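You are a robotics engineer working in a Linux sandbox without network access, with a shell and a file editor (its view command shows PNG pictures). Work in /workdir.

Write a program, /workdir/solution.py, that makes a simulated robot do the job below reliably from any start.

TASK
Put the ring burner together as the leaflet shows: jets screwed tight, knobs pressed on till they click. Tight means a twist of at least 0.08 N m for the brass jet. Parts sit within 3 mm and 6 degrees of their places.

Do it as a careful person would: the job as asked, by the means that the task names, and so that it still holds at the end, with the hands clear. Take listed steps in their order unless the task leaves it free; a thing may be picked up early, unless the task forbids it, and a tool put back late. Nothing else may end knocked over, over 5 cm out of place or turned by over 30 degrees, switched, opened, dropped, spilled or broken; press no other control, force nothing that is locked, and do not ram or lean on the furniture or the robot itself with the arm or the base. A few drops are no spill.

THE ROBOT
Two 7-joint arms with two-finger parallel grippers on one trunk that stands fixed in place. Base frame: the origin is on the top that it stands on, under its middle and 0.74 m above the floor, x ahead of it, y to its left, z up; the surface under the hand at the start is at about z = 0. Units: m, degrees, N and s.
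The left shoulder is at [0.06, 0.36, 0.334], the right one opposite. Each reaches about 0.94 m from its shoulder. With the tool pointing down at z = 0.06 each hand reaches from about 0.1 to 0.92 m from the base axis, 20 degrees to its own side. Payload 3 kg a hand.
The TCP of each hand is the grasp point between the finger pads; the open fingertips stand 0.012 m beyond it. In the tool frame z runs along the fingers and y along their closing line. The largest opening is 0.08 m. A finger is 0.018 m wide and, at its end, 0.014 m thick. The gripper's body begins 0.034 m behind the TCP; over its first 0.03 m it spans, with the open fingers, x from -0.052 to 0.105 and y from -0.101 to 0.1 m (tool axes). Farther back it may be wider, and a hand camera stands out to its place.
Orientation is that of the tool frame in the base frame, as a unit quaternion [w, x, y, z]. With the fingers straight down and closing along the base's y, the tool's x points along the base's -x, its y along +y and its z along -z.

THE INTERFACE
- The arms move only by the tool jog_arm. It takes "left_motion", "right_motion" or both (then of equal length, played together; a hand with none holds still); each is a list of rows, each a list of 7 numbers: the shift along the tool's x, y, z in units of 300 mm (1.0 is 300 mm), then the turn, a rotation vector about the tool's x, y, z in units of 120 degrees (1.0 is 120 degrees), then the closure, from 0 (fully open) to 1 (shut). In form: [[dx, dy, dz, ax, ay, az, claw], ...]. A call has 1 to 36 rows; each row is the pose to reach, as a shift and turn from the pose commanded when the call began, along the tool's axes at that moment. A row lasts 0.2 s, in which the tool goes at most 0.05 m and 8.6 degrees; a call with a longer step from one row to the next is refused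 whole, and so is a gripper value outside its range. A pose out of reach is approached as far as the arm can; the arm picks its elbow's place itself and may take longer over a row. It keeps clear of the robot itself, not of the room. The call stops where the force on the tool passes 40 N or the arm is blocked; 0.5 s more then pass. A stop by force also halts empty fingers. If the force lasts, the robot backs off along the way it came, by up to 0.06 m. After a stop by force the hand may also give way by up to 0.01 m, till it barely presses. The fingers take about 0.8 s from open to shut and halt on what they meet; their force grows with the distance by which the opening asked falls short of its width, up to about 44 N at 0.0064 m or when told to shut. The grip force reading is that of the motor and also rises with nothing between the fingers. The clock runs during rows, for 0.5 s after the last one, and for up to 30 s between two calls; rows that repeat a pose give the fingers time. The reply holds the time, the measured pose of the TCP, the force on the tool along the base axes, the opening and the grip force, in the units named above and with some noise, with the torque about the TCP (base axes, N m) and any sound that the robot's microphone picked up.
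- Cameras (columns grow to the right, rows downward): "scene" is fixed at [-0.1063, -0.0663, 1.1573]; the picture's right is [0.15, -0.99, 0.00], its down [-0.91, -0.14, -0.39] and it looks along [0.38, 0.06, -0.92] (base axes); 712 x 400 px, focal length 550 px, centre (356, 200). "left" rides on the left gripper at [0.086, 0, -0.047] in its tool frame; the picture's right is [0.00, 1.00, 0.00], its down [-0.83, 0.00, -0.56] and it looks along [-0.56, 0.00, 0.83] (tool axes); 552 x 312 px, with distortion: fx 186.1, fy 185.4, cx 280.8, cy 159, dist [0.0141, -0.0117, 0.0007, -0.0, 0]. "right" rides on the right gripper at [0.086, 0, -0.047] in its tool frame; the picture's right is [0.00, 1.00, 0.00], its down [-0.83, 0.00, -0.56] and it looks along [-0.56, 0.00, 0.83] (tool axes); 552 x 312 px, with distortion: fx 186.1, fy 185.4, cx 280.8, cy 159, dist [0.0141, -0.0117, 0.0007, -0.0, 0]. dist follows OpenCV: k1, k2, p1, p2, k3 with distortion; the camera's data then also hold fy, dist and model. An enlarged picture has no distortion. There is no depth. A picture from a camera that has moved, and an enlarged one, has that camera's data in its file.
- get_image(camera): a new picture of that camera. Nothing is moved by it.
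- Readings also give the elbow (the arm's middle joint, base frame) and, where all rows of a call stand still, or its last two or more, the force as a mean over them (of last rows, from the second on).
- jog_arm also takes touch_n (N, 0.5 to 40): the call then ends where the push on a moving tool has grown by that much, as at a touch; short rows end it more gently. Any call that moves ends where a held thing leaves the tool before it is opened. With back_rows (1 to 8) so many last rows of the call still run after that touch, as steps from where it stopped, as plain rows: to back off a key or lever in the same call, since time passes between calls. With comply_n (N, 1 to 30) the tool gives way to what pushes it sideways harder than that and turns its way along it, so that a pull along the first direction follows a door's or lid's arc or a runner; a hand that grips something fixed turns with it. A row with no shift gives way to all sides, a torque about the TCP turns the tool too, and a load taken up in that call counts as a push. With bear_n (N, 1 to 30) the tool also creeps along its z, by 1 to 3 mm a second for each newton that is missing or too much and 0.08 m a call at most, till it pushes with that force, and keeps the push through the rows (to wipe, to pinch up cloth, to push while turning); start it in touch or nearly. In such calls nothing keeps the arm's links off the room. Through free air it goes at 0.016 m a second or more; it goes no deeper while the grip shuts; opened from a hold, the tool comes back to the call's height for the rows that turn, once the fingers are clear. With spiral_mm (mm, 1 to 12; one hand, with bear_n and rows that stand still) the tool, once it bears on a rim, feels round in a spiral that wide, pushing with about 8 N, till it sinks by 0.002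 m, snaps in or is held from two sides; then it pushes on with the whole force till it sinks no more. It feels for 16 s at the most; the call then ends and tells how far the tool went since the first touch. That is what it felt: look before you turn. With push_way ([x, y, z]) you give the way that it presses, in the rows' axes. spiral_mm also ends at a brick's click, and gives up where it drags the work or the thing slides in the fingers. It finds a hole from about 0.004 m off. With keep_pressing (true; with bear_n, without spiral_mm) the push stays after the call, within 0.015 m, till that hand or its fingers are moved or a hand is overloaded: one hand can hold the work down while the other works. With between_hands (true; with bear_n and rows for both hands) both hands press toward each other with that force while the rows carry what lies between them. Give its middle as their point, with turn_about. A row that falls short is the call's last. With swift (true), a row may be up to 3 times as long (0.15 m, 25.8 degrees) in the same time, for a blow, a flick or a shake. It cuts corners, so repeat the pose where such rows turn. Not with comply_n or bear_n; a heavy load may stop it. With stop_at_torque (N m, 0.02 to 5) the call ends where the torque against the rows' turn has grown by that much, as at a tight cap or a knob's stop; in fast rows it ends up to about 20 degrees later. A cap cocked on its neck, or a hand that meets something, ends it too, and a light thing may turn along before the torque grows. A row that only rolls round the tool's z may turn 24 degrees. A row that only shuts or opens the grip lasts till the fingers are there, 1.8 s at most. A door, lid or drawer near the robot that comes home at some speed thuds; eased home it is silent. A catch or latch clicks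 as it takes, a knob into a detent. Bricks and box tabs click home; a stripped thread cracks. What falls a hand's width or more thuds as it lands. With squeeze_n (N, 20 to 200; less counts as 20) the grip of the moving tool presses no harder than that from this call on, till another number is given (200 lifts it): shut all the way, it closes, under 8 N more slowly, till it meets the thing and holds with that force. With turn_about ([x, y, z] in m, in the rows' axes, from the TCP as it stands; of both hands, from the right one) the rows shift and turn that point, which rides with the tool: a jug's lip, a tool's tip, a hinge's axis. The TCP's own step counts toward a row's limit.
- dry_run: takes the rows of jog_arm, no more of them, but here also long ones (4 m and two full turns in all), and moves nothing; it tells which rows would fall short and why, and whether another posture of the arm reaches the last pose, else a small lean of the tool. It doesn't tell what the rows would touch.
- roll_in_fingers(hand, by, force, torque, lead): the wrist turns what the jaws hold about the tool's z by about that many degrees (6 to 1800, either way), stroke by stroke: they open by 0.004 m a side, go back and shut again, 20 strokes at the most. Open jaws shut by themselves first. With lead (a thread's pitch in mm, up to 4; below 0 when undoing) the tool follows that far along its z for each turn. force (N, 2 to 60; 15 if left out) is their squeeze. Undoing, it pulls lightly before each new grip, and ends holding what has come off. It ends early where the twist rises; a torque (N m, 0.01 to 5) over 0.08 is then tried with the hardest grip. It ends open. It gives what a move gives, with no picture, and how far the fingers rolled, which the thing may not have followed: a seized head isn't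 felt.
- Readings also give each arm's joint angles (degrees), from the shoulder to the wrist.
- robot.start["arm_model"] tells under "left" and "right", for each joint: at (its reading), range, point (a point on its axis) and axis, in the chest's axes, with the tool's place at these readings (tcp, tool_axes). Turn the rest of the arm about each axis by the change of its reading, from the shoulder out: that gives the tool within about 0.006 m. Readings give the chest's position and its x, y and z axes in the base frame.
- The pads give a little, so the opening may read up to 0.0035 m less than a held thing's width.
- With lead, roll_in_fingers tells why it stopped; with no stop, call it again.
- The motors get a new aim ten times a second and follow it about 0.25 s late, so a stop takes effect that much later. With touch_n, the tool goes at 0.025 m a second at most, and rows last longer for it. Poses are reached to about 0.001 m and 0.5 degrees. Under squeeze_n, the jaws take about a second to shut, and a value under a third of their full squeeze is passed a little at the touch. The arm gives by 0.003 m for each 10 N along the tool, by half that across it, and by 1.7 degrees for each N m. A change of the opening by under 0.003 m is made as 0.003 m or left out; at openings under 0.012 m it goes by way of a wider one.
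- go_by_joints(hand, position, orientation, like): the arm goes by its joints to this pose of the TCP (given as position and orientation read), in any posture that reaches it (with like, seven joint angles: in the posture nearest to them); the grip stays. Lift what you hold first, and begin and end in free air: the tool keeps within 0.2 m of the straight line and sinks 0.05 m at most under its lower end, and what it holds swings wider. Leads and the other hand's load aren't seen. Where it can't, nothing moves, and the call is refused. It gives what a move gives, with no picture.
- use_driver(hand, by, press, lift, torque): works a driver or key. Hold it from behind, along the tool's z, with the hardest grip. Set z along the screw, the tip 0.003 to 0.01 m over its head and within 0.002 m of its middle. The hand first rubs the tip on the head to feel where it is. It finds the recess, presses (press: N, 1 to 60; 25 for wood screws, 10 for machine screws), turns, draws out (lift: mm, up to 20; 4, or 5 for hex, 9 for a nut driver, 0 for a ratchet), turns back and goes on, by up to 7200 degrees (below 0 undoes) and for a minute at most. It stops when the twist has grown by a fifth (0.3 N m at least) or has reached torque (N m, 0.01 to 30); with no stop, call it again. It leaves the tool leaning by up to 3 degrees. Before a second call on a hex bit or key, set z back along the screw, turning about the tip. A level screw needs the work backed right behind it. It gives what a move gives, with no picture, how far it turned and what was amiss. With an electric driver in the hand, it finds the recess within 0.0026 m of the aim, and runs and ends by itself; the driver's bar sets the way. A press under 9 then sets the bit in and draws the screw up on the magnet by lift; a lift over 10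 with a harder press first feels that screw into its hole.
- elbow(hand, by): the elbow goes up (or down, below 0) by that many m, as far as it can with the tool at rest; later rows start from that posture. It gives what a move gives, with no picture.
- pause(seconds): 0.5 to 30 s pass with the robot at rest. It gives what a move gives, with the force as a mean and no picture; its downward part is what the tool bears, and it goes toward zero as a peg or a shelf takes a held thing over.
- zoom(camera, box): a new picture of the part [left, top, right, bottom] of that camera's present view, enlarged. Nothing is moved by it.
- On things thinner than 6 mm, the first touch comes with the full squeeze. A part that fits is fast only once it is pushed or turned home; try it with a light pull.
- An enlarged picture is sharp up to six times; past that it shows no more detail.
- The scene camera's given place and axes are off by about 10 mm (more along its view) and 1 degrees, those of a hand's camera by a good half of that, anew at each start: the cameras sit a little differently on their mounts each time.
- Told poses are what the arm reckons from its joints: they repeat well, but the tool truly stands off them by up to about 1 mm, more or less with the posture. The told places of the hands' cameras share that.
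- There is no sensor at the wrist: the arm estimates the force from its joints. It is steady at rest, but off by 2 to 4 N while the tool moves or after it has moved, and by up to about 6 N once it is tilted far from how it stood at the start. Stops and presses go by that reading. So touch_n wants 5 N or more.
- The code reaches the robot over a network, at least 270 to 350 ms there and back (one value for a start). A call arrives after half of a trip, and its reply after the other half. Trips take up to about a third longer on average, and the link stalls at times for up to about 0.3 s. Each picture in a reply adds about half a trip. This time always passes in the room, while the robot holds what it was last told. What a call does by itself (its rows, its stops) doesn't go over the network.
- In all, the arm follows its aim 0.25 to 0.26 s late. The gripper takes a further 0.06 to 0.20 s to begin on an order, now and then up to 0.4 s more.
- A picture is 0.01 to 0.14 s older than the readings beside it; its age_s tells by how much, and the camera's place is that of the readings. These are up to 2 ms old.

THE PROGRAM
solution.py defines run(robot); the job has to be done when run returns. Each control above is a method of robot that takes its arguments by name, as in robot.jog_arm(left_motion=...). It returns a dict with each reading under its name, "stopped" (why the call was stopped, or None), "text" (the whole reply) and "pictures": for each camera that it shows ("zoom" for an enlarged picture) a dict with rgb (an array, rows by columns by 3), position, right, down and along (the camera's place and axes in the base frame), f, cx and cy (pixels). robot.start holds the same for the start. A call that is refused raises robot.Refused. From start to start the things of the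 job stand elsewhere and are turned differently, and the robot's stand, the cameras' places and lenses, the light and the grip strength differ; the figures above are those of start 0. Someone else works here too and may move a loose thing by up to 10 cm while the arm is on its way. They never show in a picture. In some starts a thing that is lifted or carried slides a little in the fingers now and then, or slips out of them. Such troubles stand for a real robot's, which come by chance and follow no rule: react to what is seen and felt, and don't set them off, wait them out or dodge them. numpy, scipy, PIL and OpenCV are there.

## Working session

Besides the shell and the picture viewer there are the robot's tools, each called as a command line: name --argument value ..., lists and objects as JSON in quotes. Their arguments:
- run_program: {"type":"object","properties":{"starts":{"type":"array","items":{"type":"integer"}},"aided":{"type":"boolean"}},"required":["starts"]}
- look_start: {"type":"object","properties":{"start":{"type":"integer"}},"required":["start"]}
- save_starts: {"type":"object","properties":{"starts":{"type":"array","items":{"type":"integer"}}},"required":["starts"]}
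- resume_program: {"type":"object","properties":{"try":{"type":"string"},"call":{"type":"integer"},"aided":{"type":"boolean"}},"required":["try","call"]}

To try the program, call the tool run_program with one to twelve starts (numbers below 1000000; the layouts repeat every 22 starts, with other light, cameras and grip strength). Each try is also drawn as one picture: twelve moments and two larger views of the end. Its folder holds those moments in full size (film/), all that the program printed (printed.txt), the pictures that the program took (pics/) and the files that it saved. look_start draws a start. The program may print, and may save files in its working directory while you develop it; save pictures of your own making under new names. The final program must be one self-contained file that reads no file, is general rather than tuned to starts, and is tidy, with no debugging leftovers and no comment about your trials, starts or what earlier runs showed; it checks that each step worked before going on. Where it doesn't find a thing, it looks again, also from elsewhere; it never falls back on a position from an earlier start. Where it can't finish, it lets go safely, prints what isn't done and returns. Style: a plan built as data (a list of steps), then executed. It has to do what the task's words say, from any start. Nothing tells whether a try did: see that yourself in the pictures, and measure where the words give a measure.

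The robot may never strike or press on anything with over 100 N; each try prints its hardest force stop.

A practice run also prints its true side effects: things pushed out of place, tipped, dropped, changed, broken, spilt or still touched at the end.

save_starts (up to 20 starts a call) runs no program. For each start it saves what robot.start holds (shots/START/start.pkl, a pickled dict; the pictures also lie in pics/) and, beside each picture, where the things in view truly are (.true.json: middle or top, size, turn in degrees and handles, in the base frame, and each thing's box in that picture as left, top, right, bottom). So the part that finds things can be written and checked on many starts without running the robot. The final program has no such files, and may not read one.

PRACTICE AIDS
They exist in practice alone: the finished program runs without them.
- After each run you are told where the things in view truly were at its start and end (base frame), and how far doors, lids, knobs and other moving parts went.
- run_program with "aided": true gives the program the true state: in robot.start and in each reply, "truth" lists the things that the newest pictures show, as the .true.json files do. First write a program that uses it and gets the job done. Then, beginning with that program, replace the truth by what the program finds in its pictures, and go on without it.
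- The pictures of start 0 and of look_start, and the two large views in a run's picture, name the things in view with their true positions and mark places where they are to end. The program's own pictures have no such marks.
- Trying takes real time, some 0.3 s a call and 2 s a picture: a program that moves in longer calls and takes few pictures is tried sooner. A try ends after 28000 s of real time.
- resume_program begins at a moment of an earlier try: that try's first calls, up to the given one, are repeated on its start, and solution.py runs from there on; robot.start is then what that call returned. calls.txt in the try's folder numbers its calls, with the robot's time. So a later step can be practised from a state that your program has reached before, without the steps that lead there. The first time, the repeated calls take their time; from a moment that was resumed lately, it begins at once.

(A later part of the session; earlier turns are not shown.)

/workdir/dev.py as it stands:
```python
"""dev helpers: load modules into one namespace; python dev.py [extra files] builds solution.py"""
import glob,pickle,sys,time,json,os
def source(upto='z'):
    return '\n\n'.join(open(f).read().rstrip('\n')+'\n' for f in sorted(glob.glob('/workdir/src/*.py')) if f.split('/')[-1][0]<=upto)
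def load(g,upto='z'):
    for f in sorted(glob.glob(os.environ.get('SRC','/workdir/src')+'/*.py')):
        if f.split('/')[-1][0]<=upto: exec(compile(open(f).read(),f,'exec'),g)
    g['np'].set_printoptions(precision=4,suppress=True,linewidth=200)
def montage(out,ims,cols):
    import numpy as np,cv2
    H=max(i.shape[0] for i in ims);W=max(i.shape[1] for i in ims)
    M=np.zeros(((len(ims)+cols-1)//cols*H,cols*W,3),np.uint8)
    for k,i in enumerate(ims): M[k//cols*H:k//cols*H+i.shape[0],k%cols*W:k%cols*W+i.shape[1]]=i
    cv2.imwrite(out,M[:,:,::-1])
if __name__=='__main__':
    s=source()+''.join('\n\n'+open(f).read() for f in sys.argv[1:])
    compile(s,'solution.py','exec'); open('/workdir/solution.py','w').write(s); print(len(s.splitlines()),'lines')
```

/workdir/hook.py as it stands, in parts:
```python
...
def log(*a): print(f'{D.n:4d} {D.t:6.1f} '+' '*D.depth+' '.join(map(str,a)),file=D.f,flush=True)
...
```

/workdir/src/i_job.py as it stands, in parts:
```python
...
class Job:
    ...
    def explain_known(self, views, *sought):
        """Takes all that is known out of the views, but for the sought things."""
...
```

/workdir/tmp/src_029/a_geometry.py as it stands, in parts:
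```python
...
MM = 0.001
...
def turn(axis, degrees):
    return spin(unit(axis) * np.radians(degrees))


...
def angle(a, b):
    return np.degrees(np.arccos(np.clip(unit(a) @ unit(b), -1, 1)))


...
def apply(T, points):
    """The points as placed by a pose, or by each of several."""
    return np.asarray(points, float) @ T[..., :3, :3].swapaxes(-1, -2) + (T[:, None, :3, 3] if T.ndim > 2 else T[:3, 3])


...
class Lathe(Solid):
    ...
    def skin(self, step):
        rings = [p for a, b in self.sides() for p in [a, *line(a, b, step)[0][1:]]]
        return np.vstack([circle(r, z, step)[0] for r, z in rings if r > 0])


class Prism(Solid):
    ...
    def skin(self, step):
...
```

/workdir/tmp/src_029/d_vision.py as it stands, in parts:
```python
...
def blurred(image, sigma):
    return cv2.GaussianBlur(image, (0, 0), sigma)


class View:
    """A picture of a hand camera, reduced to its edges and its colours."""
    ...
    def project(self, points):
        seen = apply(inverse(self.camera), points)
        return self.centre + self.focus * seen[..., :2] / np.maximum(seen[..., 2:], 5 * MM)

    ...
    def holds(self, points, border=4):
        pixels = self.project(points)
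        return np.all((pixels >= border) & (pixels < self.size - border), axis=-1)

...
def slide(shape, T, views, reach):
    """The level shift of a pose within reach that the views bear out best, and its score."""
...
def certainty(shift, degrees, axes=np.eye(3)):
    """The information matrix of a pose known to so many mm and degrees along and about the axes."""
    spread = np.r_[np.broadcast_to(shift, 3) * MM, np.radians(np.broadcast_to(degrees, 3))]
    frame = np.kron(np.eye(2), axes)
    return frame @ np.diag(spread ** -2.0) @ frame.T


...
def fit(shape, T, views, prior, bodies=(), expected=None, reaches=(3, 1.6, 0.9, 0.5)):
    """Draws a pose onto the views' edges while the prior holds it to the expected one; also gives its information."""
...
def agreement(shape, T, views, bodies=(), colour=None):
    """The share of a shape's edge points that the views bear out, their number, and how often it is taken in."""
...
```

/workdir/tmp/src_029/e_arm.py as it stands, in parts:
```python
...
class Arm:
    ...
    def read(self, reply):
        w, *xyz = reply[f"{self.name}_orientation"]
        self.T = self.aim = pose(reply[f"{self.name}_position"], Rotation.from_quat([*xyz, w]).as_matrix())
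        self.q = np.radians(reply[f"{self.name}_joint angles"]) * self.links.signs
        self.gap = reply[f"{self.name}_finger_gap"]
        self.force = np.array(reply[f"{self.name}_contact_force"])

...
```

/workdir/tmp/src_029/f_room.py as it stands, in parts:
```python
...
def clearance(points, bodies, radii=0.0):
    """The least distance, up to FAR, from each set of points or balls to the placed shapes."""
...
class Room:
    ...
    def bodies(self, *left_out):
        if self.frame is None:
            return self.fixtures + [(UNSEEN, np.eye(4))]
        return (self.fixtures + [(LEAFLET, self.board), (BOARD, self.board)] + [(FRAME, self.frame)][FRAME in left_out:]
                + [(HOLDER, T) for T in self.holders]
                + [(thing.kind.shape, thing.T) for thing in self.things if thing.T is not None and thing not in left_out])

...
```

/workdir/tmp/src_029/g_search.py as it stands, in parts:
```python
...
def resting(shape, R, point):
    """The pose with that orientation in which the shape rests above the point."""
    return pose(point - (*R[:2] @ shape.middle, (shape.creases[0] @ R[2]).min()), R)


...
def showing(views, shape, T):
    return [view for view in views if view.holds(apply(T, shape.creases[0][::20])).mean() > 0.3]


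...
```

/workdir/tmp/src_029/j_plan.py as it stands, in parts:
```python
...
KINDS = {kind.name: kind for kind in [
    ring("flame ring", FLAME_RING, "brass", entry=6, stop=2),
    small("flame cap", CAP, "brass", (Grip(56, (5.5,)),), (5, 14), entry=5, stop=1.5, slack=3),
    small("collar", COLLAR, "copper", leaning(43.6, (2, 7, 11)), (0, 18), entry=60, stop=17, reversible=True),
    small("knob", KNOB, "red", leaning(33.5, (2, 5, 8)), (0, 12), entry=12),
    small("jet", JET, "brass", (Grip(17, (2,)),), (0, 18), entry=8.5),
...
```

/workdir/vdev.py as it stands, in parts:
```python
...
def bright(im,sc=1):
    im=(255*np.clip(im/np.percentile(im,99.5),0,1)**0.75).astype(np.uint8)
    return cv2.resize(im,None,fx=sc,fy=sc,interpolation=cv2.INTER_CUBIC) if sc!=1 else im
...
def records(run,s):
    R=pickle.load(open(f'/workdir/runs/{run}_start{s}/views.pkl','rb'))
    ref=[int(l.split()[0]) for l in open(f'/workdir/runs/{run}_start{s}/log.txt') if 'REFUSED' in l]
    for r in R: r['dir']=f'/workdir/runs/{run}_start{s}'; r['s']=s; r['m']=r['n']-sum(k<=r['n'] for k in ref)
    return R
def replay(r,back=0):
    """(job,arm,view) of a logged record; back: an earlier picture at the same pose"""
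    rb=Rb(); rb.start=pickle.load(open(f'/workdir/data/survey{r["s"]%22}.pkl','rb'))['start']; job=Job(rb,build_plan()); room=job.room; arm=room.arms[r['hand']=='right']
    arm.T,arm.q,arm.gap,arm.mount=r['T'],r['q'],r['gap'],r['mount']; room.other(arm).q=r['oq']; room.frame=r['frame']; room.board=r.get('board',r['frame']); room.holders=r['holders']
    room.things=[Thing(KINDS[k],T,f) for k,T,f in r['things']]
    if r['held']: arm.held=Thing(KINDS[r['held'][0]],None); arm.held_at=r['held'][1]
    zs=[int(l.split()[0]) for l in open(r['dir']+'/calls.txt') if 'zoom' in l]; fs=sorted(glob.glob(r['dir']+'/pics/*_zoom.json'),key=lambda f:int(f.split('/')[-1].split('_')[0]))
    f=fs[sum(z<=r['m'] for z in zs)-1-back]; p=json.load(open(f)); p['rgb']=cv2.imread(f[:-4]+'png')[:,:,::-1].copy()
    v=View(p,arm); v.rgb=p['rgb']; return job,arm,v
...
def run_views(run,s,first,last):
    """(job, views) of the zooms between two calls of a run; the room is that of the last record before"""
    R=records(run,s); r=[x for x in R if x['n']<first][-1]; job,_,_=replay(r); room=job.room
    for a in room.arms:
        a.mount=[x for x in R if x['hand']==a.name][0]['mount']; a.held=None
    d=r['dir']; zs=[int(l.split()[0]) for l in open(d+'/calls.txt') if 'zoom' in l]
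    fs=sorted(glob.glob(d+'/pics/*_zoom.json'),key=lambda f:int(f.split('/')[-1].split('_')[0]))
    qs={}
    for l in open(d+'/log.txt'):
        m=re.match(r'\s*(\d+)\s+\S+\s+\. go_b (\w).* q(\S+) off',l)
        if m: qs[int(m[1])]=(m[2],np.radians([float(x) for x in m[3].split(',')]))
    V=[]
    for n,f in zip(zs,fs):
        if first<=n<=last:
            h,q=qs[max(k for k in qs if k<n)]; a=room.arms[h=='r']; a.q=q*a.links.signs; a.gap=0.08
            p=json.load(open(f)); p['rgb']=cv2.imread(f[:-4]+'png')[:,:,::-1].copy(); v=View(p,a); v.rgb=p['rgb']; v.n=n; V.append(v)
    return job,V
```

View /workdir/tmp/v.png

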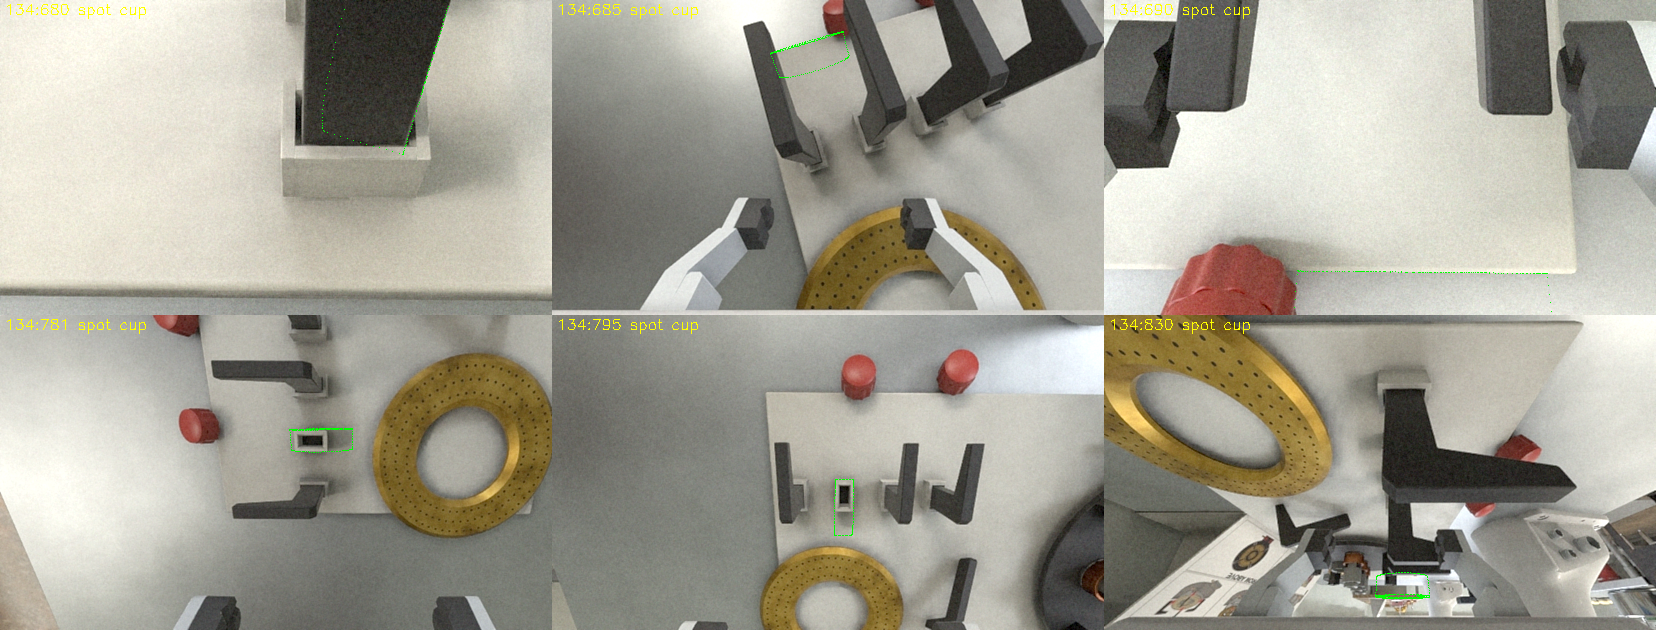

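```bash
cd /workdir; export OMP_NUM_THREADS=1 OPENBLAS_NUM_THREADS=1; grep -n "take_stock\| ! \|DROPPED" runs/029_start152/log.txt | tail -14; grep -n "take_stock\| ! \|DROPPED" runs/029_start144/log.txt | tail -24
```

```text
836: 694 1762.0  > take_stock
851: 730 1807.7  < cpu take_stock 68
920: 773 1928.0   DROPPED burner ring (531.4 145.3 191.2) t179.3
921: 773 1928.0   ! test drop burner ring
922: 773 1928.0  ! test drop burner ring
926: 774 1929.0  > take_stock
959: 876 2109.7  < cpu take_stock 307
960: 876 2109.7  ! no burner ring was found
963: 876 2109.7  > take_stock
996: 978 2326.8  < cpu take_stock 313
997: 978 2326.8  ! no burner ring was found
1000: 978 2326.8  > take_stock
1033:1080 2543.5  < cpu take_stock 263
1034:1080 2543.5  ! no burner ring was found
563: 522 1309.7  < cpu take_stock 63
619: 560 1416.9  DROPPED collar (124.3 216.7 190.8) t164.7
620: 560 1416.9  ! test drop collar
623: 561 1418.0  > take_stock
637: 596 1462.2  < cpu take_stock 67
655: 608 1516.6  DROPPED collar (122.6 215.6 191.0) t164.5
656: 608 1516.6  ! test drop collar
660: 609 1517.6  > take_stock
674: 644 1563.0  < cpu take_stock 55
777: 718 1743.0  DROPPED cup (226.0 85.0 183.5) t179.7
778: 718 1743.0  ! test drop cup
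781: 719 1744.1  > take_stock
796: 755 1785.7  < cpu take_stock 61
896: 823 1957.6  DROPPED flame ring (515.1 -586.2 187.4) t179.7
897: 823 1957.6  ! test drop flame ring
900: 824 1958.7  > take_stock
914: 859 2000.5  < cpu take_stock 50
934: 872 2058.7   DROPPED flame ring (507.7 -294.5 187.7) t179.6
935: 872 2058.7   ! test drop flame ring
936: 872 2058.7  ! test drop flame ring
940: 873 2059.7  > take_stock
963: 941 2168.5  < cpu take_stock 92
1010: 979 2297.1   ! the flame ring does not sit right
1012: 979 2297.1  ! the flame ring does not sit right
```

```bash
cd /workdir; export OMP_NUM_THREADS=1 OPENBLAS_NUM_THREADS=1; W=170 ./lg 029 144 860 1040 | grep -v "go_b\|cpu" | head -90; python tmp/t77.py 029 152 775 808 "(0.464,0.161,0.031)" "burner ring" | tail -22
```

```text
860 2034.2 . jog_ r 1 (310.7 140.1 292.3) t15 F [0, 0, 0] g54.8 
862 2041.3 . jog_ r 8 (477.8 -585.7 81.4) t0 F [1, -2, 1] g54.8 
863 2041.3 = spot (495.9 -520.0 10.2) t0.2 err (-0.1 0.1 0.1) true tilt 0
863 2041.3 > grasp
864 2043.5 . jog_ r 1 (476.7 -586.6 81.3) t0 F [3, -2, 0] g54.8 
866 2046.9 . jog_ r 11 {'touch_n': 10} (478.5 -585.7 27.0) t0 F [1, -1, 1] g54.8 
867 2049.5 . jog_ r 5 (478.5 -585.4 27.2) t0 F [1, 0, 2] g44.5 
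868 2051.6 . jog_ r 6 (478.4 -585.4 62.0) t0 F [0, 0, -7] g44.5 
869 2053.9 . jog_ r 7 (479.0 -585.4 187.9) t0 F [0, 0, -6] g44.5 
869 2053.9 > bring flame ring
871 2057.2 . jog_ r 1 (507.7 -294.5 187.9) t0 F [-2, 0, 0] g48.5 
872 2058.7 . jog_ r 1 (507.7 -294.5 187.7) t0 F [-2, 0, 0] g0.0 
872 2058.7 DROPPED flame ring (507.7 -294.5 187.7) t179.6
872 2058.7 ! test drop flame ring
872 2058.7 ! test drop flame ring
873 2059.7 . jog_ r 1 (507.7 -294.5 187.7) t0 F [-2, 0, 0] g0.0 
873 2059.7 > fit_part flame ring
873 2059.7 > take_stock
892 2085.0 . jog_ r 1 (251.6 -838.8 292.1) t2 F [0, 0, 0] g79.8 
907 2099.2 > follow_frame
907 2099.2 = frame moved False (380.0 -134.4 10.0) t0.0
941 2168.5 = plan none
941 2168.5 = plan right cost 3.7 final (451.4 -307.5 71.0) tilt 34 gap 55 q [-2, 12, 6, 137, 11, 65, 12]
942 2202.0 . jog_ r 1 (420.0 -48.7 276.0) t30 F [-2, 0, 3] g54.8 
944 2206.7 . jog_ r 5 (436.9 -303.7 123.9) t34 F [-1, 0, 1] g54.8 
945 2206.7 = spot (461.8 -239.5 58.1) t33.5 err (-0.1 0.1 2.7) true tilt 34
945 2206.7 > grasp
946 2211.7 . jog_ r 1 (436.5 -303.8 123.8) t34 F [0, 0, 0] g54.8 
948 2215.2 . jog_ r 11 {'touch_n': 10} (451.8 -307.5 71.5) t34 F [0, 1, 2] g54.8 
949 2217.3 . jog_ r 5 (451.8 -308.0 71.1) t33 F [2, 2, 1] g43.2 
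950 2219.4 . jog_ r 6 (451.3 -308.0 105.8) t33 F [0, 0, -7] g43.2 
951 2221.7 . jog_ r 7 (451.0 -309.1 231.4) t33 F [-2, 1, -6] g43.2 
951 2221.7 > bring flame ring
953 2227.0 . jog_ r 10 {'touch_n': 12} (428.8 -182.2 143.0) t0 F [0, -1, -4] g43.2 
954 2227.0 = held (0.8 67.2 20.5) [ -1.9 2.1 -57.2] err (-0.6 -0.3 -0.7) true tilt 3
956 2227.0 = frame share 0.38/182
956 2227.0 = seat off (-0.7 -1.2 0.3)
957 2233.9 . jog_ r 1 {'touch_n': 12} (428.2 -182.5 143.6) t3 F [-2, -1, -5] g43.2 
959 2236.2 . jog_ r 5 {'touch_n': 12} (428.7 -183.2 127.4) t3 F [-2, -2, 5] g43.2 
960 2237.3 . jog_ r 1 (429.2 -182.9 126.3) t3 F [0, -3, 6] g43.2 
961 2238.4 . jog_ r 1 (429.0 -182.9 125.7) t3 F [0, -3, 6] g43.2 
961 2238.4 > lower flame ring
962 2241.5 . jog_ r 11 {'bear_n': 10, 'push_way': [0.04, -0.04, 1.0]} (428.7 -182.5 125.7) t3 F [0, -3, 6] g43.2 
963 2244.5 . jog_ r 11 {'bear_n': 10, 'push_way': [0.04, -0.04, 1.0]} (428.2 -182.5 125.8) t3 F [1, -2, 6] g43.2 
964 2261.6 . jog_ r 6 {'bear_n': 10, 'push_way': [0.04, -0.04, 1.0], 'spiral_mm': 3} (428.2 -182.9 122.5) t3 F [2, -1, 4] g43.2 the right tool went since the first touch:
965 2277.9 . jog_ r 6 {'bear_n': 10, 'push_way': [0.03, -0.03, 1.0], 'spiral_mm': 5} (432.2 -183.9 112.0) t4 F [-1, 0, -4] g43.2 stopped in row 6 (right hand): it sank an
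966 2278.9 . jog_ r 1 (429.2 -183.1 112.4) t4 F [4, -2, -5] g43.2 
967 2280.0 . jog_ r 1 (428.5 -183.1 112.5) t4 F [4, -1, -6] g43.2 
967 2280.0 > let_go
968 2281.9 . jog_ r 1 (428.8 -183.2 112.6) t4 F [0, 0, -1] g48.3 
969 2283.6 . jog_ r 4 (426.9 -183.5 134.4) t4 F [0, -1, -1] g48.3 
970 2285.4 . jog_ r 5 (426.9 -184.0 174.6) t4 F [0, 0, -2] g48.3 
970 2285.4 > check flame ring
972 2285.4 = frame share 0.44/245
972 2285.4 = seat off (-0.2 -0.7 -0.3)
974 2289.4 . jog_ r 1 (427.1 -183.6 183.6) t4 F [-1, -2, -1] g48.3 
975 2290.9 . jog_ r 1 (427.0 -183.1 183.6) t4 F [-1, -1, 0] g80.0 
979 2297.1 ! the flame ring does not sit right
979 2297.1 = check (1.9 -1.2 4.0) (382.0 -135.6 101.4) t4.9 err (-0.5 0.0 0.2) true tilt 5
979 2297.1 ! the flame ring does not sit right
979 2297.1 > fit_part flame ring
979 2297.1 = plan right cost 1.9 final (441.1 -100.9 116.0) tilt 5 gap 55 q [39, 2, -6, 143, 8, 37, 85]
980 2306.1 . jog_ r 1 (440.8 -66.2 220.0) t0 F [0, -2, -1] g55.0 
982 2308.5 . jog_ r 1 (444.5 -104.3 170.5) t5 F [0, 1, 0] g55.0 
983 2308.5 = spot (381.7 -135.7 101.1) t4.8 err (-0.7 -0.1 -0.1) true tilt 5
983 2308.5 > grasp
984 2311.3 . jog_ r 1 (444.6 -104.2 170.8) t5 F [0, 1, 0] g55.0 
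986 2314.8 . jog_ r 11 {'touch_n': 10} (440.7 -101.0 116.0) t5 F [-1, 0, 1] g55.0 
987 2317.3 . jog_ r 5 (440.8 -101.0 116.2) t5 F [-1, -1, 1] g44.0 
987 2317.3 > lower flame ring
988 2319.8 . jog_ r 8 {'bear_n': 10, 'push_way': [-0.08, 0.03, 1.0]} (441.7 -100.7 112.9) t5 F [1, -4, 9] g44.0 
989 2320.8 . jog_ r 1 (441.5 -100.9 113.0) t5 F [2, -1, 8] g44.0 
989 2320.8 > let_go
990 2322.5 . jog_ r 1 (441.5 -101.0 112.9) t5 F [0, -2, 1] g55.0 
991 2324.2 . jog_ r 4 (442.0 -102.7 132.3) t5 F [0, -2, -2] g55.0 
992 2326.1 . jog_ r 5 (443.2 -102.1 174.3) t5 F [-4, -1, 0] g55.0 
992 2326.1 > check flame ring
994 2326.1 = frame share 0.50/358
994 2326.1 = seat off (-0.5 -0.7 0.0)
996 2329.8 . jog_ r 1 (442.9 -102.3 183.6) t5 F [-1, -1, -1] g55.0 
997 2331.3 . jog_ r 1 (442.8 -102.3 183.4) t5 F [-1, -1, -1] g80.0 
999 2334.3 = check (1.6 -1.4 0.1) (381.6 -135.7 97.5) t0.3 err (-2.3 0.3 -3.6) true tilt 7
[('jet', array([ 0.381, -0.036,  0.038])), ('jet', array([ 0.381, -0.104,  0.038])), ('jet', array([0.38 , 0.033, 0.038])), ('tube', array([ 0.38 , -0.035,  0.029])), ('tube', array([ 0.38 , -0.102,  0.03 ])), ('tube', array([0.381, 0.034, 0.03 ])), ('collar', array([ 0.38 , -0.036,  0.033])), ('collar', array([ 0.381, -0.103,  0.033])), ('collar', array([0.38 , 0.033, 0.033])), ('cup', array([ 0.38 , -0.034,  0.085]))]
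 settle [466. 162.  28.] 6 6.87 -> [466. 163.  39.] 8 0.0 0.0 head -8.9
 settle [470. 162.  19.] 0 6.14 -> [470. 163.  20.] 0 0.0 0.0 head -14.5
 settle [428. 178.  28.] 6 1.77 -> [428. 178.  27.] 1 1.49 0.08 head 1.3
 settle [434. 181.  19.] 0 1.75 -> [432. 180.  20.] 0 2.36 0.07 head 0.0
 settle [488. 194.  19.] 0 1.64 -> [490. 193.  19.] 0 0.0 0.0 head -21.6
 settle [475. 202.  28.] 6 1.45 -> [478. 201.  36.] 9 0.0 0.0 head -5.1
 settle [452. 200.  28.] 6 1.53 -> [453. 200.  26.] 4 1.21 0.07 head 0.1
 settle [454. 128.  19.] 0 1.5 -> [453. 129.  20.] 0 0.0 0.0 head -9.7
 settle [452. 122.  28.] 6 1.31 -> [451. 123.  37.] 7 0.99 0.06 head -1.4
 settle [488. 128.  28.] 6 1.41 -> [488. 130.  53.] 4 0.0 0.0 head -15.2
 settle [492. 122.  19.] 0 1.28 -> [492. 123.  19.] 0 0.0 0.0 head -27.9
[]
```

View /workdir/tmp/v.png

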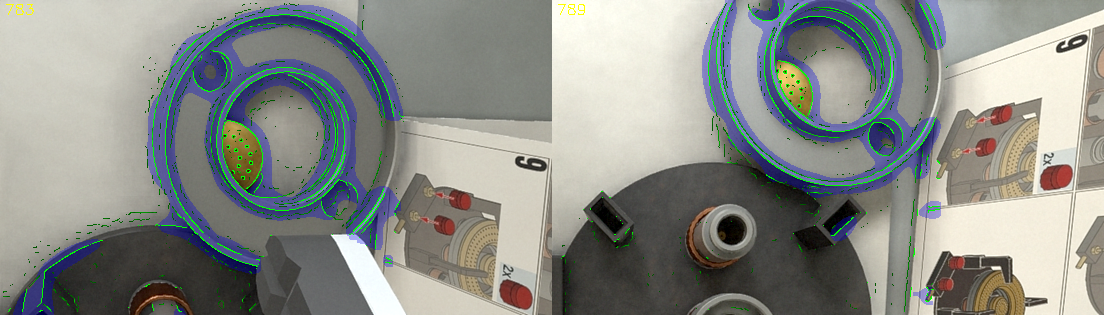

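```bash
cd /workdir; export OMP_NUM_THREADS=1 OPENBLAS_NUM_THREADS=1; cat > tmp/t78.py <<'EOF'
exec(open('/workdir/vdev.py').read())
job,V=run_views('029',152,775,808); room=job.room; kind=KINDS['burner ring']; sh=kind.shape
print([(t.kind.name,None if t.T is None else t.T[:3,3].round(3)) for t in room.things if not t.fitted])
room.things=[t for t in room.things if t.fitted]
job.explain_known(V); bodies=room.bodies()
names={id(v):k for k,v in globals().items() if isinstance(v,Shape)}
for yaw in range(0,360,90):
    T=resting(sh,turn(Z,yaw)@turn(Y,6),np.array([0.466,0.162,0.01])); vs=showing(V,sh,T)
    T=slide(sh,T,vs,0.01)[0]
    T=fit(sh,T,vs,certainty((8,8,1.7),(4,4,10)),bodies)[0]
    print(yaw,apply(T,sh.middle).round(4),T[:3,2].round(2),round(angle(T[:3,2],Z),1),agreement(sh,T,vs,bodies,'grey'),[(names[id(b[0])],round(clearance(apply(T,sh.skin()),[b])*1000,1)) for b in bodies if clearance(apply(T,sh.skin()),[b])<0.02])
EOF
python tmp/t78.py; python - <<'EOF'
import pickle,json
for s in (152%22,18,0):
    d=pickle.load(open(f'/workdir/data/survey{s}.pkl','rb')); print([t for t in d['truth'] if 'leaf' in t['name'] or 'board' in t['name']])
EOF
cat src/a_geometry.py | sed -n 95,296p
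```

```text
[('flame ring', array([ 0.488, -0.415,  0.009])), ('flame cap', array([0.429, 0.142, 0.011])), ('knob', array([ 0.181, -0.183,  0.007])), ('knob', array([ 0.142, -0.034, -0.001])), ('burner ring', array([0.46 , 0.35 , 0.011])), ('pan support', array([ 0.291, -0.349,  0.01 ])), ('pan support', array([ 0.291, -0.396,  0.011])), ('pan support', array([ 0.291, -0.443,  0.01 ])), ('pan support', array([ 0.292, -0.301,  0.01 ]))]
0 [0.4649 0.1621 0.0296] [0.13 0.05 0.99] 8.0 (np.float64(0.4781325491536034), np.float64(676.303468543266), np.float64(1.5663836923821708)) [('LEAFLET', np.float64(-10.5)), ('BOARD', np.float64(-0.9)), ('FRAME', np.float64(-1.0))]
90 [0.4668 0.1612 0.0305] [0.05 0.09 0.99] 5.9 (np.float64(0.33242013415161104), np.float64(713.8121253290744), np.float64(1.6392909691448314)) [('LEAFLET', np.float64(-11.8)), ('BOARD', np.float64(2.4)), ('FRAME', np.float64(0.8))]
180 [0.4651 0.162  0.0317] [-0.04  0.04  1.  ] 3.0 (np.float64(0.26394428405590437), np.float64(734.6907326567501), np.float64(1.6503217436875521)) [('LEAFLET', np.float64(-6.4)), ('BOARD', np.float64(8.0)), ('FRAME', np.float64(-1.0))]
270 [0.4666 0.1608 0.0288] [ 0.01 -0.09  1.  ] 4.9 (np.float64(0.23094370038867748), np.float64(714.9352936157795), np.float64(1.6206394719288975)) [('LEAFLET', np.float64(-11.2)), ('BOARD', np.float64(2.1)), ('FRAME', np.float64(-1.0))]
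[]
[]
[]
    distance, degrees = apart(A, B)
    count = int(max(1, np.ceil(distance / step), np.ceil(degrees / step_degrees)))
    return blend(A, B, np.arange(1, count + 1) / count)


def pointing_down(yaw, tilt=0):
    """A tool orientation; at yaw 0 the camera is on the robot's side, and a positive tilt lifts it."""
    return turn(Z, yaw) @ turn(Y, 180 + tilt)


# ---------------------------------------------------------------- solids

class Solid:
    """A flat outline (mm) swept into space, with its signed distance and its edges."""

    def __init__(self, outlines, at):
        self.outlines = [np.array(o, float) * MM for o in outlines]
        self.at = np.eye(4) if at is None else at
        self.back = inverse(self.at)
        corners = np.vstack(self.outlines)
        self.cell = max(0.2 * MM, np.ptp(corners, axis=0).max() / 500)
        self.low = corners.min(0) - 12 * MM
        self.high = corners.max(0) + 12 * MM
        columns, rows = np.ceil((self.high - self.low) / self.cell).astype(int) + 1
        mask = np.zeros((rows, columns), np.uint8)
        cv2.fillPoly(mask, [np.round((o - self.low) / self.cell * 16).astype(np.int32)
                            for o in self.filled()], 1, shift=4)
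        outside, inside = (cv2.distanceTransform(m, cv2.DIST_L2, 5) for m in (1 - mask, mask))
        self.field = (outside - np.maximum(inside - 1, 0)) * self.cell

    def filled(self):
        return self.outlines

    def flat_distance(self, a, b):
        ca, cb = np.clip(a, self.low[0], self.high[0]), np.clip(b, self.low[1], self.high[1])
        near = self.field[((cb - self.low[1]) / self.cell + 0.5).astype(int),
                          ((ca - self.low[0]) / self.cell + 0.5).astype(int)]
        return near + np.hypot(a - ca, b - cb)

    def sides(self):
        for outline in self.outlines:
            yield from zip(outline, np.roll(outline, -1, axis=0))


def line(a, b, step):
    count = max(1, int(round(np.linalg.norm(np.subtract(b, a)) / step)))
    s = (np.arange(count)[:, None] + 0.5) / count
    return a + s * np.subtract(b, a), np.tile(unit(np.subtract(b, a)), (count, 1))


def circle(radius, z, step):
    count = max(10, int(2 * np.pi * radius / step))
    t = np.arange(count) * 2 * np.pi / count
    return (np.c_[radius * np.cos(t), radius * np.sin(t), np.full(count, z)],
            np.c_[-np.sin(t), np.cos(t), np.zeros(count)])


def joined(pairs):
    return tuple(np.vstack(column) for column in zip(*pairs))


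class Lathe(Solid):
    """A solid of revolution about z, from (radius, z) corners."""

    def __init__(self, profile, at=None):
        super().__init__([profile], at)

    def filled(self):
        outline = self.outlines[0].copy()
        outline[outline[:, 0] == 0, 0] = -12 * MM
        return [outline]

    def distance(self, p):
        return self.flat_distance(np.hypot(p[..., 0], p[..., 1]), p[..., 2])

    def creases(self, step):
        return joined(circle(r, z, step) for r, z in self.outlines[0] if r > 0)

    def contours(self, eye, step):
        """The lines along which the view from the eye grazes the cones and cylinders."""
        found = []
        for (r0, z0), (r1, z1) in self.sides():
            if abs(z1 - z0) < step or r0 + r1 == 0:
                continue
            cosine = (r0 + (r1 - r0) * (eye[2] - z0) / (z1 - z0)) / (np.hypot(*eye[:2]) + 1e-9)
            if abs(cosine) < 1:
                for t in np.arctan2(eye[1], eye[0]) + np.arccos(cosine) * np.array([-1, 1]):
                    way = np.array([np.cos(t), np.sin(t), 0])
                    found.append(line(r0 * way + z0 * Z, r1 * way + z1 * Z, step))
        return found

    def skin(self, step):
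        rings = [p for a, b in self.sides() for p in [a, *line(a, b, step)[0][1:]]]
        return np.vstack([circle(r, z, step)[0] for r, z in rings if r > 0])


class Prism(Solid):
    """Outlines in x and y (later ones are holes), drawn out between two heights."""

    def __init__(self, outlines, heights, at=None):
        super().__init__(outlines, at)
        self.heights = np.array(heights, float) * MM

    def distance(self, p):
        flat = self.flat_distance(p[..., 0], p[..., 1])
        tall = np.abs(p[..., 2] - self.heights.mean()) - np.ptp(self.heights) / 2
        return np.minimum(np.maximum(flat, tall), 0) + np.hypot(np.maximum(flat, 0), np.maximum(tall, 0))

    def creases(self, step):
        found = [line(np.r_[a, z], np.r_[b, z], step) for a, b in self.sides() for z in self.heights]
        found += [line(np.r_[a, self.heights[0]], np.r_[a, self.heights[1]], step)
                  for outline in self.outlines if len(outline) < 16 for a in outline]
        return joined(found)

    def contours(self, eye, step):
        return []

    def skin(self, step):
        grid = np.stack(np.meshgrid(*map(np.arange, self.low, self.high, (step, step))), -1).reshape(-1, 2)
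        face = grid[self.flat_distance(*grid.T) <= 0]
        rim = np.vstack([np.vstack([a, line(a, b, step)[0]]) for a, b in self.sides()])
        levels = np.linspace(*self.heights, int(np.ptp(self.heights) / step) + 2)
        return np.vstack([np.c_[face, np.full(len(face), z)] for z in self.heights]
                         + [np.c_[rim, np.full(len(rim), z)] for z in levels])


def rectangle(x0, x1, y0, y1):
    return [(x0, y0), (x1, y0), (x1, y1), (x0, y1)]


def block(x0, x1, y0, y1, z0, z1, at=None):
    return Prism([rectangle(x0, x1, y0, y1)], (z0, z1), at)


def polygon(radius, count, x=0, y=0, phase=0):
    t = np.radians(phase) + np.arange(count) * 2 * np.pi / count
    return np.c_[x + radius * np.cos(t), y + radius * np.sin(t)]


def mm(x=0, y=0, z=0, R=None):
    return pose(np.array([x, y, z]) * MM, R)


class Shape:
    """A rigid union of solids, less the bores."""

    def __init__(self, solids, bores=(), step=1.5):
        self.solids, self.bores, self.step = list(solids), list(bores), step * MM
        self.creases = joined((apply(s.at, p), t @ s.at[:3, :3].T)
                              for s in self.solids + self.bores for p, t in [s.creases(self.step)])
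        on_surface = np.abs(self.distance(self.creases[0])) < 0.8 * MM
        self.creases = tuple(column[on_surface] for column in self.creases)
        low, high = self.creases[0].min(0), self.creases[0].max(0)
        self.middle, self.half = (low + high) / 2, (high - low) / 2
        self.radius = np.linalg.norm(self.creases[0] - self.middle, axis=1).max()
        self.skins, self.sketches = {}, {}

    def distance(self, points):
        distance = np.min([s.distance(apply(s.back, points)) for s in self.solids], axis=0)
        for bore in self.bores:
            distance = np.maximum(distance, -bore.distance(apply(bore.back, points)))
        return distance

    def skin(self, step=4 * MM):
        if step not in self.skins:
            self.skins[step] = np.vstack([apply(s.at, s.skin(step)) for s in self.solids])
        return self.skins[step]

    def hides(self, points, eye):
        """Which of the points this shape hides from the eye (all in its own frame)."""
        way = unit(eye - points)
        nearest = np.sum((self.middle - points) * way, axis=1)
        half = self.radius ** 2 - np.sum((points + nearest[:, None] * way - self.middle) ** 2, axis=1)
        half = np.sqrt(np.maximum(half, 0))
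        gone = np.maximum(nearest - half, 0.8 * MM)
        end = np.minimum(nearest + half, np.linalg.norm(eye - points, axis=1) - 20 * MM)
        hidden = np.zeros(len(points), bool)
        live = np.flatnonzero(gone < end)
        while len(live):
            distance = self.distance(points[live] + gone[live, None] * way[live])
            hidden[live] = distance < -0.1 * MM
            gone[live] += np.maximum(distance, 0.4 * MM + 0.15 * np.minimum(gone[live], 15 * MM))
            live = live[~hidden[live] & (gone[live] < end[live])]
        return hidden

    def edges(self, eye, thin=1):
        """Points and tangents of the edges that are seen from the eye."""
        found = [self.creases]
        for s in self.solids:
            found += [(apply(s.at, p), t @ s.at[:3, :3].T) for p, t in s.contours(apply(s.back, eye), self.step)]
        points, tangents = (column[::thin] for column in joined(found))
        seen = ~self.hides(points, eye)
        return points[seen], tangents[seen]

    def sketch(self, eye):
        """Fewer points of the edges, as seen from about the eye."""
        way = eye - self.middle
        key = (*np.round(5 * unit(way)), np.round(2 * np.log(np.linalg.norm(way))))
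        if key not in self.sketches:
            self.sketches[key] = self.edges(self.middle + unit(key[:3]) * np.exp(key[3] / 2),
                                            thin=max(1, len(self.creases[0]) // 300))
        return self.sketches[key]
```

```bash
cd /workdir; ls shots | head -30; python - <<'EOF'
import json,glob
for s in range(22):
    fs=glob.glob(f'/workdir/shots/{s}/pics/*scene.true.json')
    if not fs: continue
    t=json.load(open(fs[0])); t=t if isinstance(t,list) else t.get('things',t)
    if s==0: print([x['name'] for x in t])
    fr=[x for x in t if x['name']=='burner frame']
    print(s,fr and fr[0].get('centre'),[{k:v for k,v in x.items() if k not in('name','box')} for x in t if 'leaf' in x['name'] or 'sheet' in x['name'] or 'card' in x['name']])
EOF
```

```text
0
1
10
11
12
13
14
15
16
17
18
19
2
20
21
22
23
24
25
26
27
28
29
3
30
31
32
33
34
35
['burner frame', 'mixing tube', 'copper air collar', 'mixing tube', 'copper air collar', 'mixing tube', 'copper air collar', 'burner ring', 'centre burner cup', 'brass flame ring', 'brass flame cap', 'pan support', 'pan support', 'pan support', 'pan support', 'brass jet']
0 [0.362, -0.035, 0.041] []
1 [0.362, -0.135, 0.041] []
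2 [0.362, -0.235, 0.041] []
3 [0.362, -0.135, 0.041] []
4 [0.361, -0.235, 0.041] []
5 [0.362, -0.135, 0.041] []
6 [0.362, -0.035, 0.041] []
7 [0.362, -0.135, 0.041] []
8 [0.362, -0.135, 0.041] []
9 [0.362, -0.035, 0.041] []
10 [0.362, -0.235, 0.041] []
11 [0.362, -0.235, 0.041] []
12 [0.362, -0.135, 0.041] []
13 [0.362, -0.135, 0.041] []
14 [0.362, -0.235, 0.041] []
15 [0.362, -0.235, 0.041] []
16 [0.362, -0.135, 0.041] []
17 [0.362, -0.035, 0.041] []
18 [0.362, -0.235, 0.041] []
19 [0.361, 0.065, 0.041] []
20 [0.362, -0.035, 0.041] []
21 [0.361, -0.085, 0.041] []
```

```bash
cd /workdir; export OMP_NUM_THREADS=1 OPENBLAS_NUM_THREADS=1; cat > tmp/t79.py <<'EOF'
exec(open('/workdir/vdev.py').read())
ims=[]
for run,s in [('029',152),('029',137),('028',106),('028',102),('028',131),('028',58)]:
    R=records(run,s); d=R[0]['dir']
    first=R[0]['n']
    job,_,_=replay(R[0]); room=job.room
    for a in room.arms: a.mount=[x for x in R if x['hand']==a.name][0]['mount']
    zs=[int(l.split()[0]) for l in open(d+'/calls.txt') if 'zoom' in l]
    fs=sorted(glob.glob(d+'/pics/*_zoom.json'),key=lambda f:int(f.split('/')[-1].split('_')[0]))
    qs={}
    for l in open(d+'/log.txt'):
        m=re.match(r'\s*(\d+)\s+\S+\s+\. go_b (\w).* q(\S+) off',l)
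        if m: qs[int(m[1])]=m[2]
    xs=np.arange(110,210,0.25); ys=np.arange(-260,260,1.0)
    P=apply(room.board,np.stack(np.meshgrid(xs,ys,-10),-1).reshape(-1,3)*MM)
    best=[]
    for n,f in list(zip(zs,fs))[:24]:
        a=room.arms[qs[max(k for k in qs if k<n)]=='r']; p=json.load(open(f)); p['rgb']=cv2.imread(f[:-4]+'png')[:,:,::-1].copy(); v=View(p,a)
        best.append((v.holds(P).mean(),v,p['rgb']))
    best.sort(key=lambda b:-b[0]); out=np.zeros((len(ys),len(xs),3),np.uint8)
    for _,v,rgb in best[:4][::-1]:
        u=v.project(P).reshape(len(ys),len(xs),2).astype(np.float32); h=v.holds(P).reshape(len(ys),len(xs))
        im=cv2.remap(bright(rgb),u[...,0],u[...,1],cv2.INTER_CUBIC); out[h]=im[h]
    for x in range(120,210,10):
        out[::6,int((x-110)*4)]=(255,0,0); cv2.putText(out,str(x),(int((x-110)*4)-12,12),0,0.35,(255,255,0))
    for y in (-213,213): out[y+260,::4]=(0,255,0)
    cv2.putText(out,str(s%22),(4,40),0,0.6,(255,255,0)); ims.append(out)
dev.montage('/workdir/tmp/v.png',ims,3)
EOF
python tmp/t79.py
```

```text
(no output)
```

View /workdir/tmp/v.png

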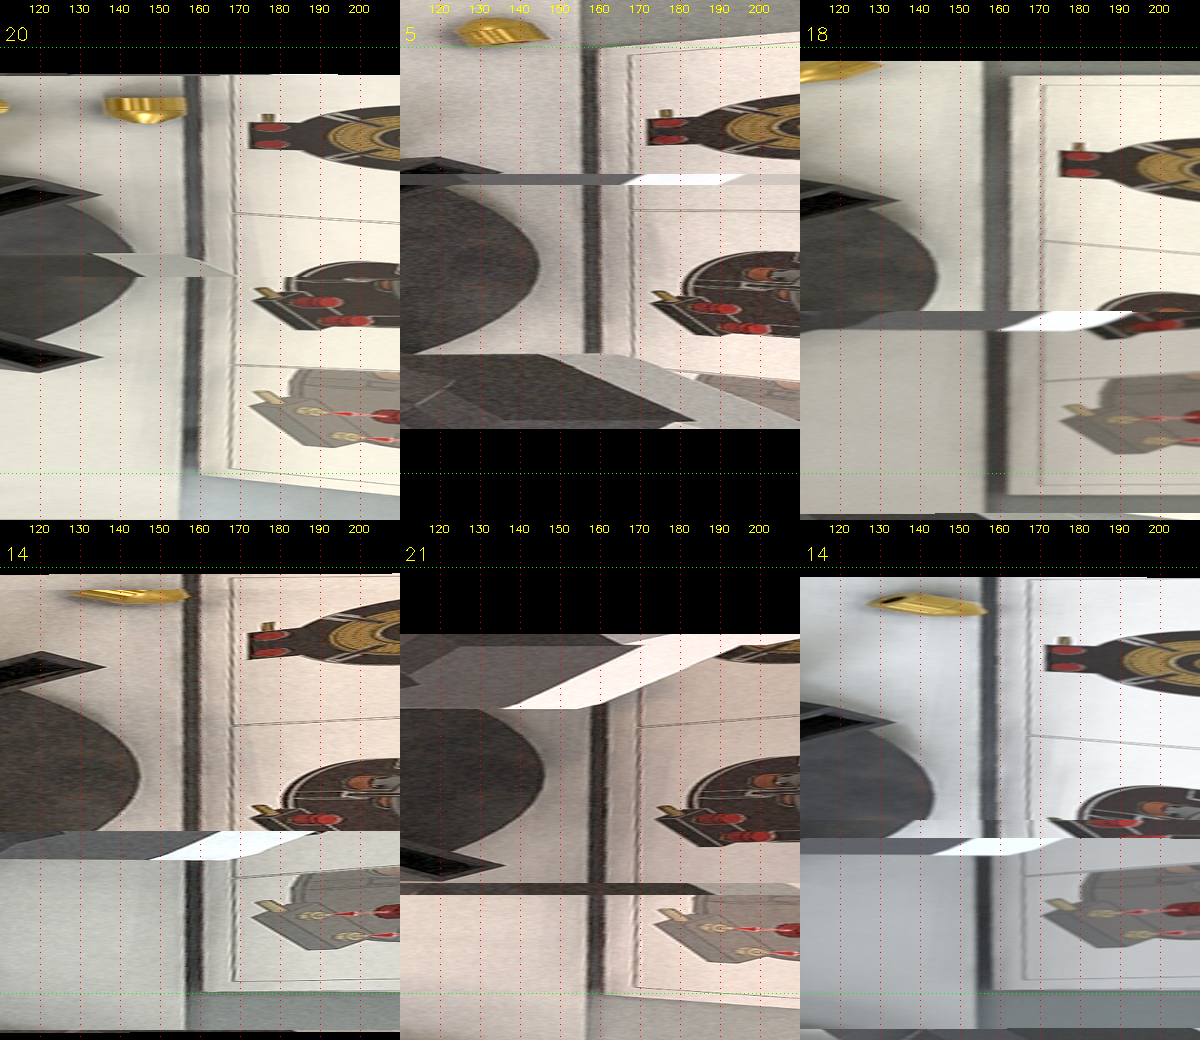

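```bash
cd /workdir; export OMP_NUM_THREADS=1 OPENBLAS_NUM_THREADS=1; cat > tmp/t80.py <<'EOF'
exec(open('/workdir/vdev.py').read())
for run,s in [('029',152),('029',137),('028',106),('028',102),('028',131),('028',109),('028',118)]:
    R=records(run,s); d=R[0]['dir']
    job,_,_=replay(R[0]); room=job.room
    for a in room.arms: a.mount=[x for x in R if x['hand']==a.name][0]['mount']
    zs=[int(l.split()[0]) for l in open(d+'/calls.txt') if 'zoom' in l]
    fs=sorted(glob.glob(d+'/pics/*_zoom.json'),key=lambda f:int(f.split('/')[-1].split('_')[0]))
    qs={}
    for l in open(d+'/log.txt'):
        m=re.match(r'\s*(\d+)\s+\S+\s+\. go_b (\w).* q(\S+) off',l)
        if m: qs[int(m[1])]=m[2]
    V=[]
    for n,f in list(zip(zs,fs))[:34]:
        a=room.arms[qs[max(k for k in qs if k<n)]=='r']; p=json.load(open(f)); p['rgb']=cv2.imread(f[:-4]+'png')[:,:,::-1].copy(); v=View(p,a); g=p['rgb'].astype(np.float32).mean(2); v.g=np.clip((blurred(g,1)-blurred(g,5))/blurred(g,9),-0.3,0.3); V.append(v)
    zz,yy=np.meshgrid(np.arange(8,130,1.5),np.arange(-190,190,1.5))
    def score(x0,k):
        P=apply(room.board,np.stack([x0+k*(zz+0),yy,zz-10],-1)*MM); S=np.zeros(zz.shape); Q=np.zeros(zz.shape); N=np.zeros(zz.shape)
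        for v in V:
            h=v.holds(P)
            if h.mean()<0.03: continue
            u=v.project(P).astype(np.float32); im=cv2.remap(v.g,u[...,0],u[...,1],cv2.INTER_LINEAR)*h; S+=im; Q+=im**2; N+=h
        return (S**2-Q).sum()/((N-1)*Q).sum()
    best=max((score(x0,k),x0,k) for k in np.arange(0.5,0.9,0.05) for x0 in range(150,175,3))
    best=max((score(x0,k),x0,k) for k in best[2]+np.arange(-0.04,0.05,0.02) for x0 in best[1]+np.arange(-3,3.1,1))
    print(s%22,np.round(best,3),flush=True)
EOF
python tmp/t80.py
```

```text
20 [  0.711 159.      0.56 ]
5 [  0.739 156.      0.55 ]
18 [  0.767 155.      0.58 ]
14 [  0.679 154.      0.56 ]
21 [  0.485 158.      0.62 ]
21 [  0.507 154.      0.64 ]
8 [  0.437 156.      0.55 ]
```

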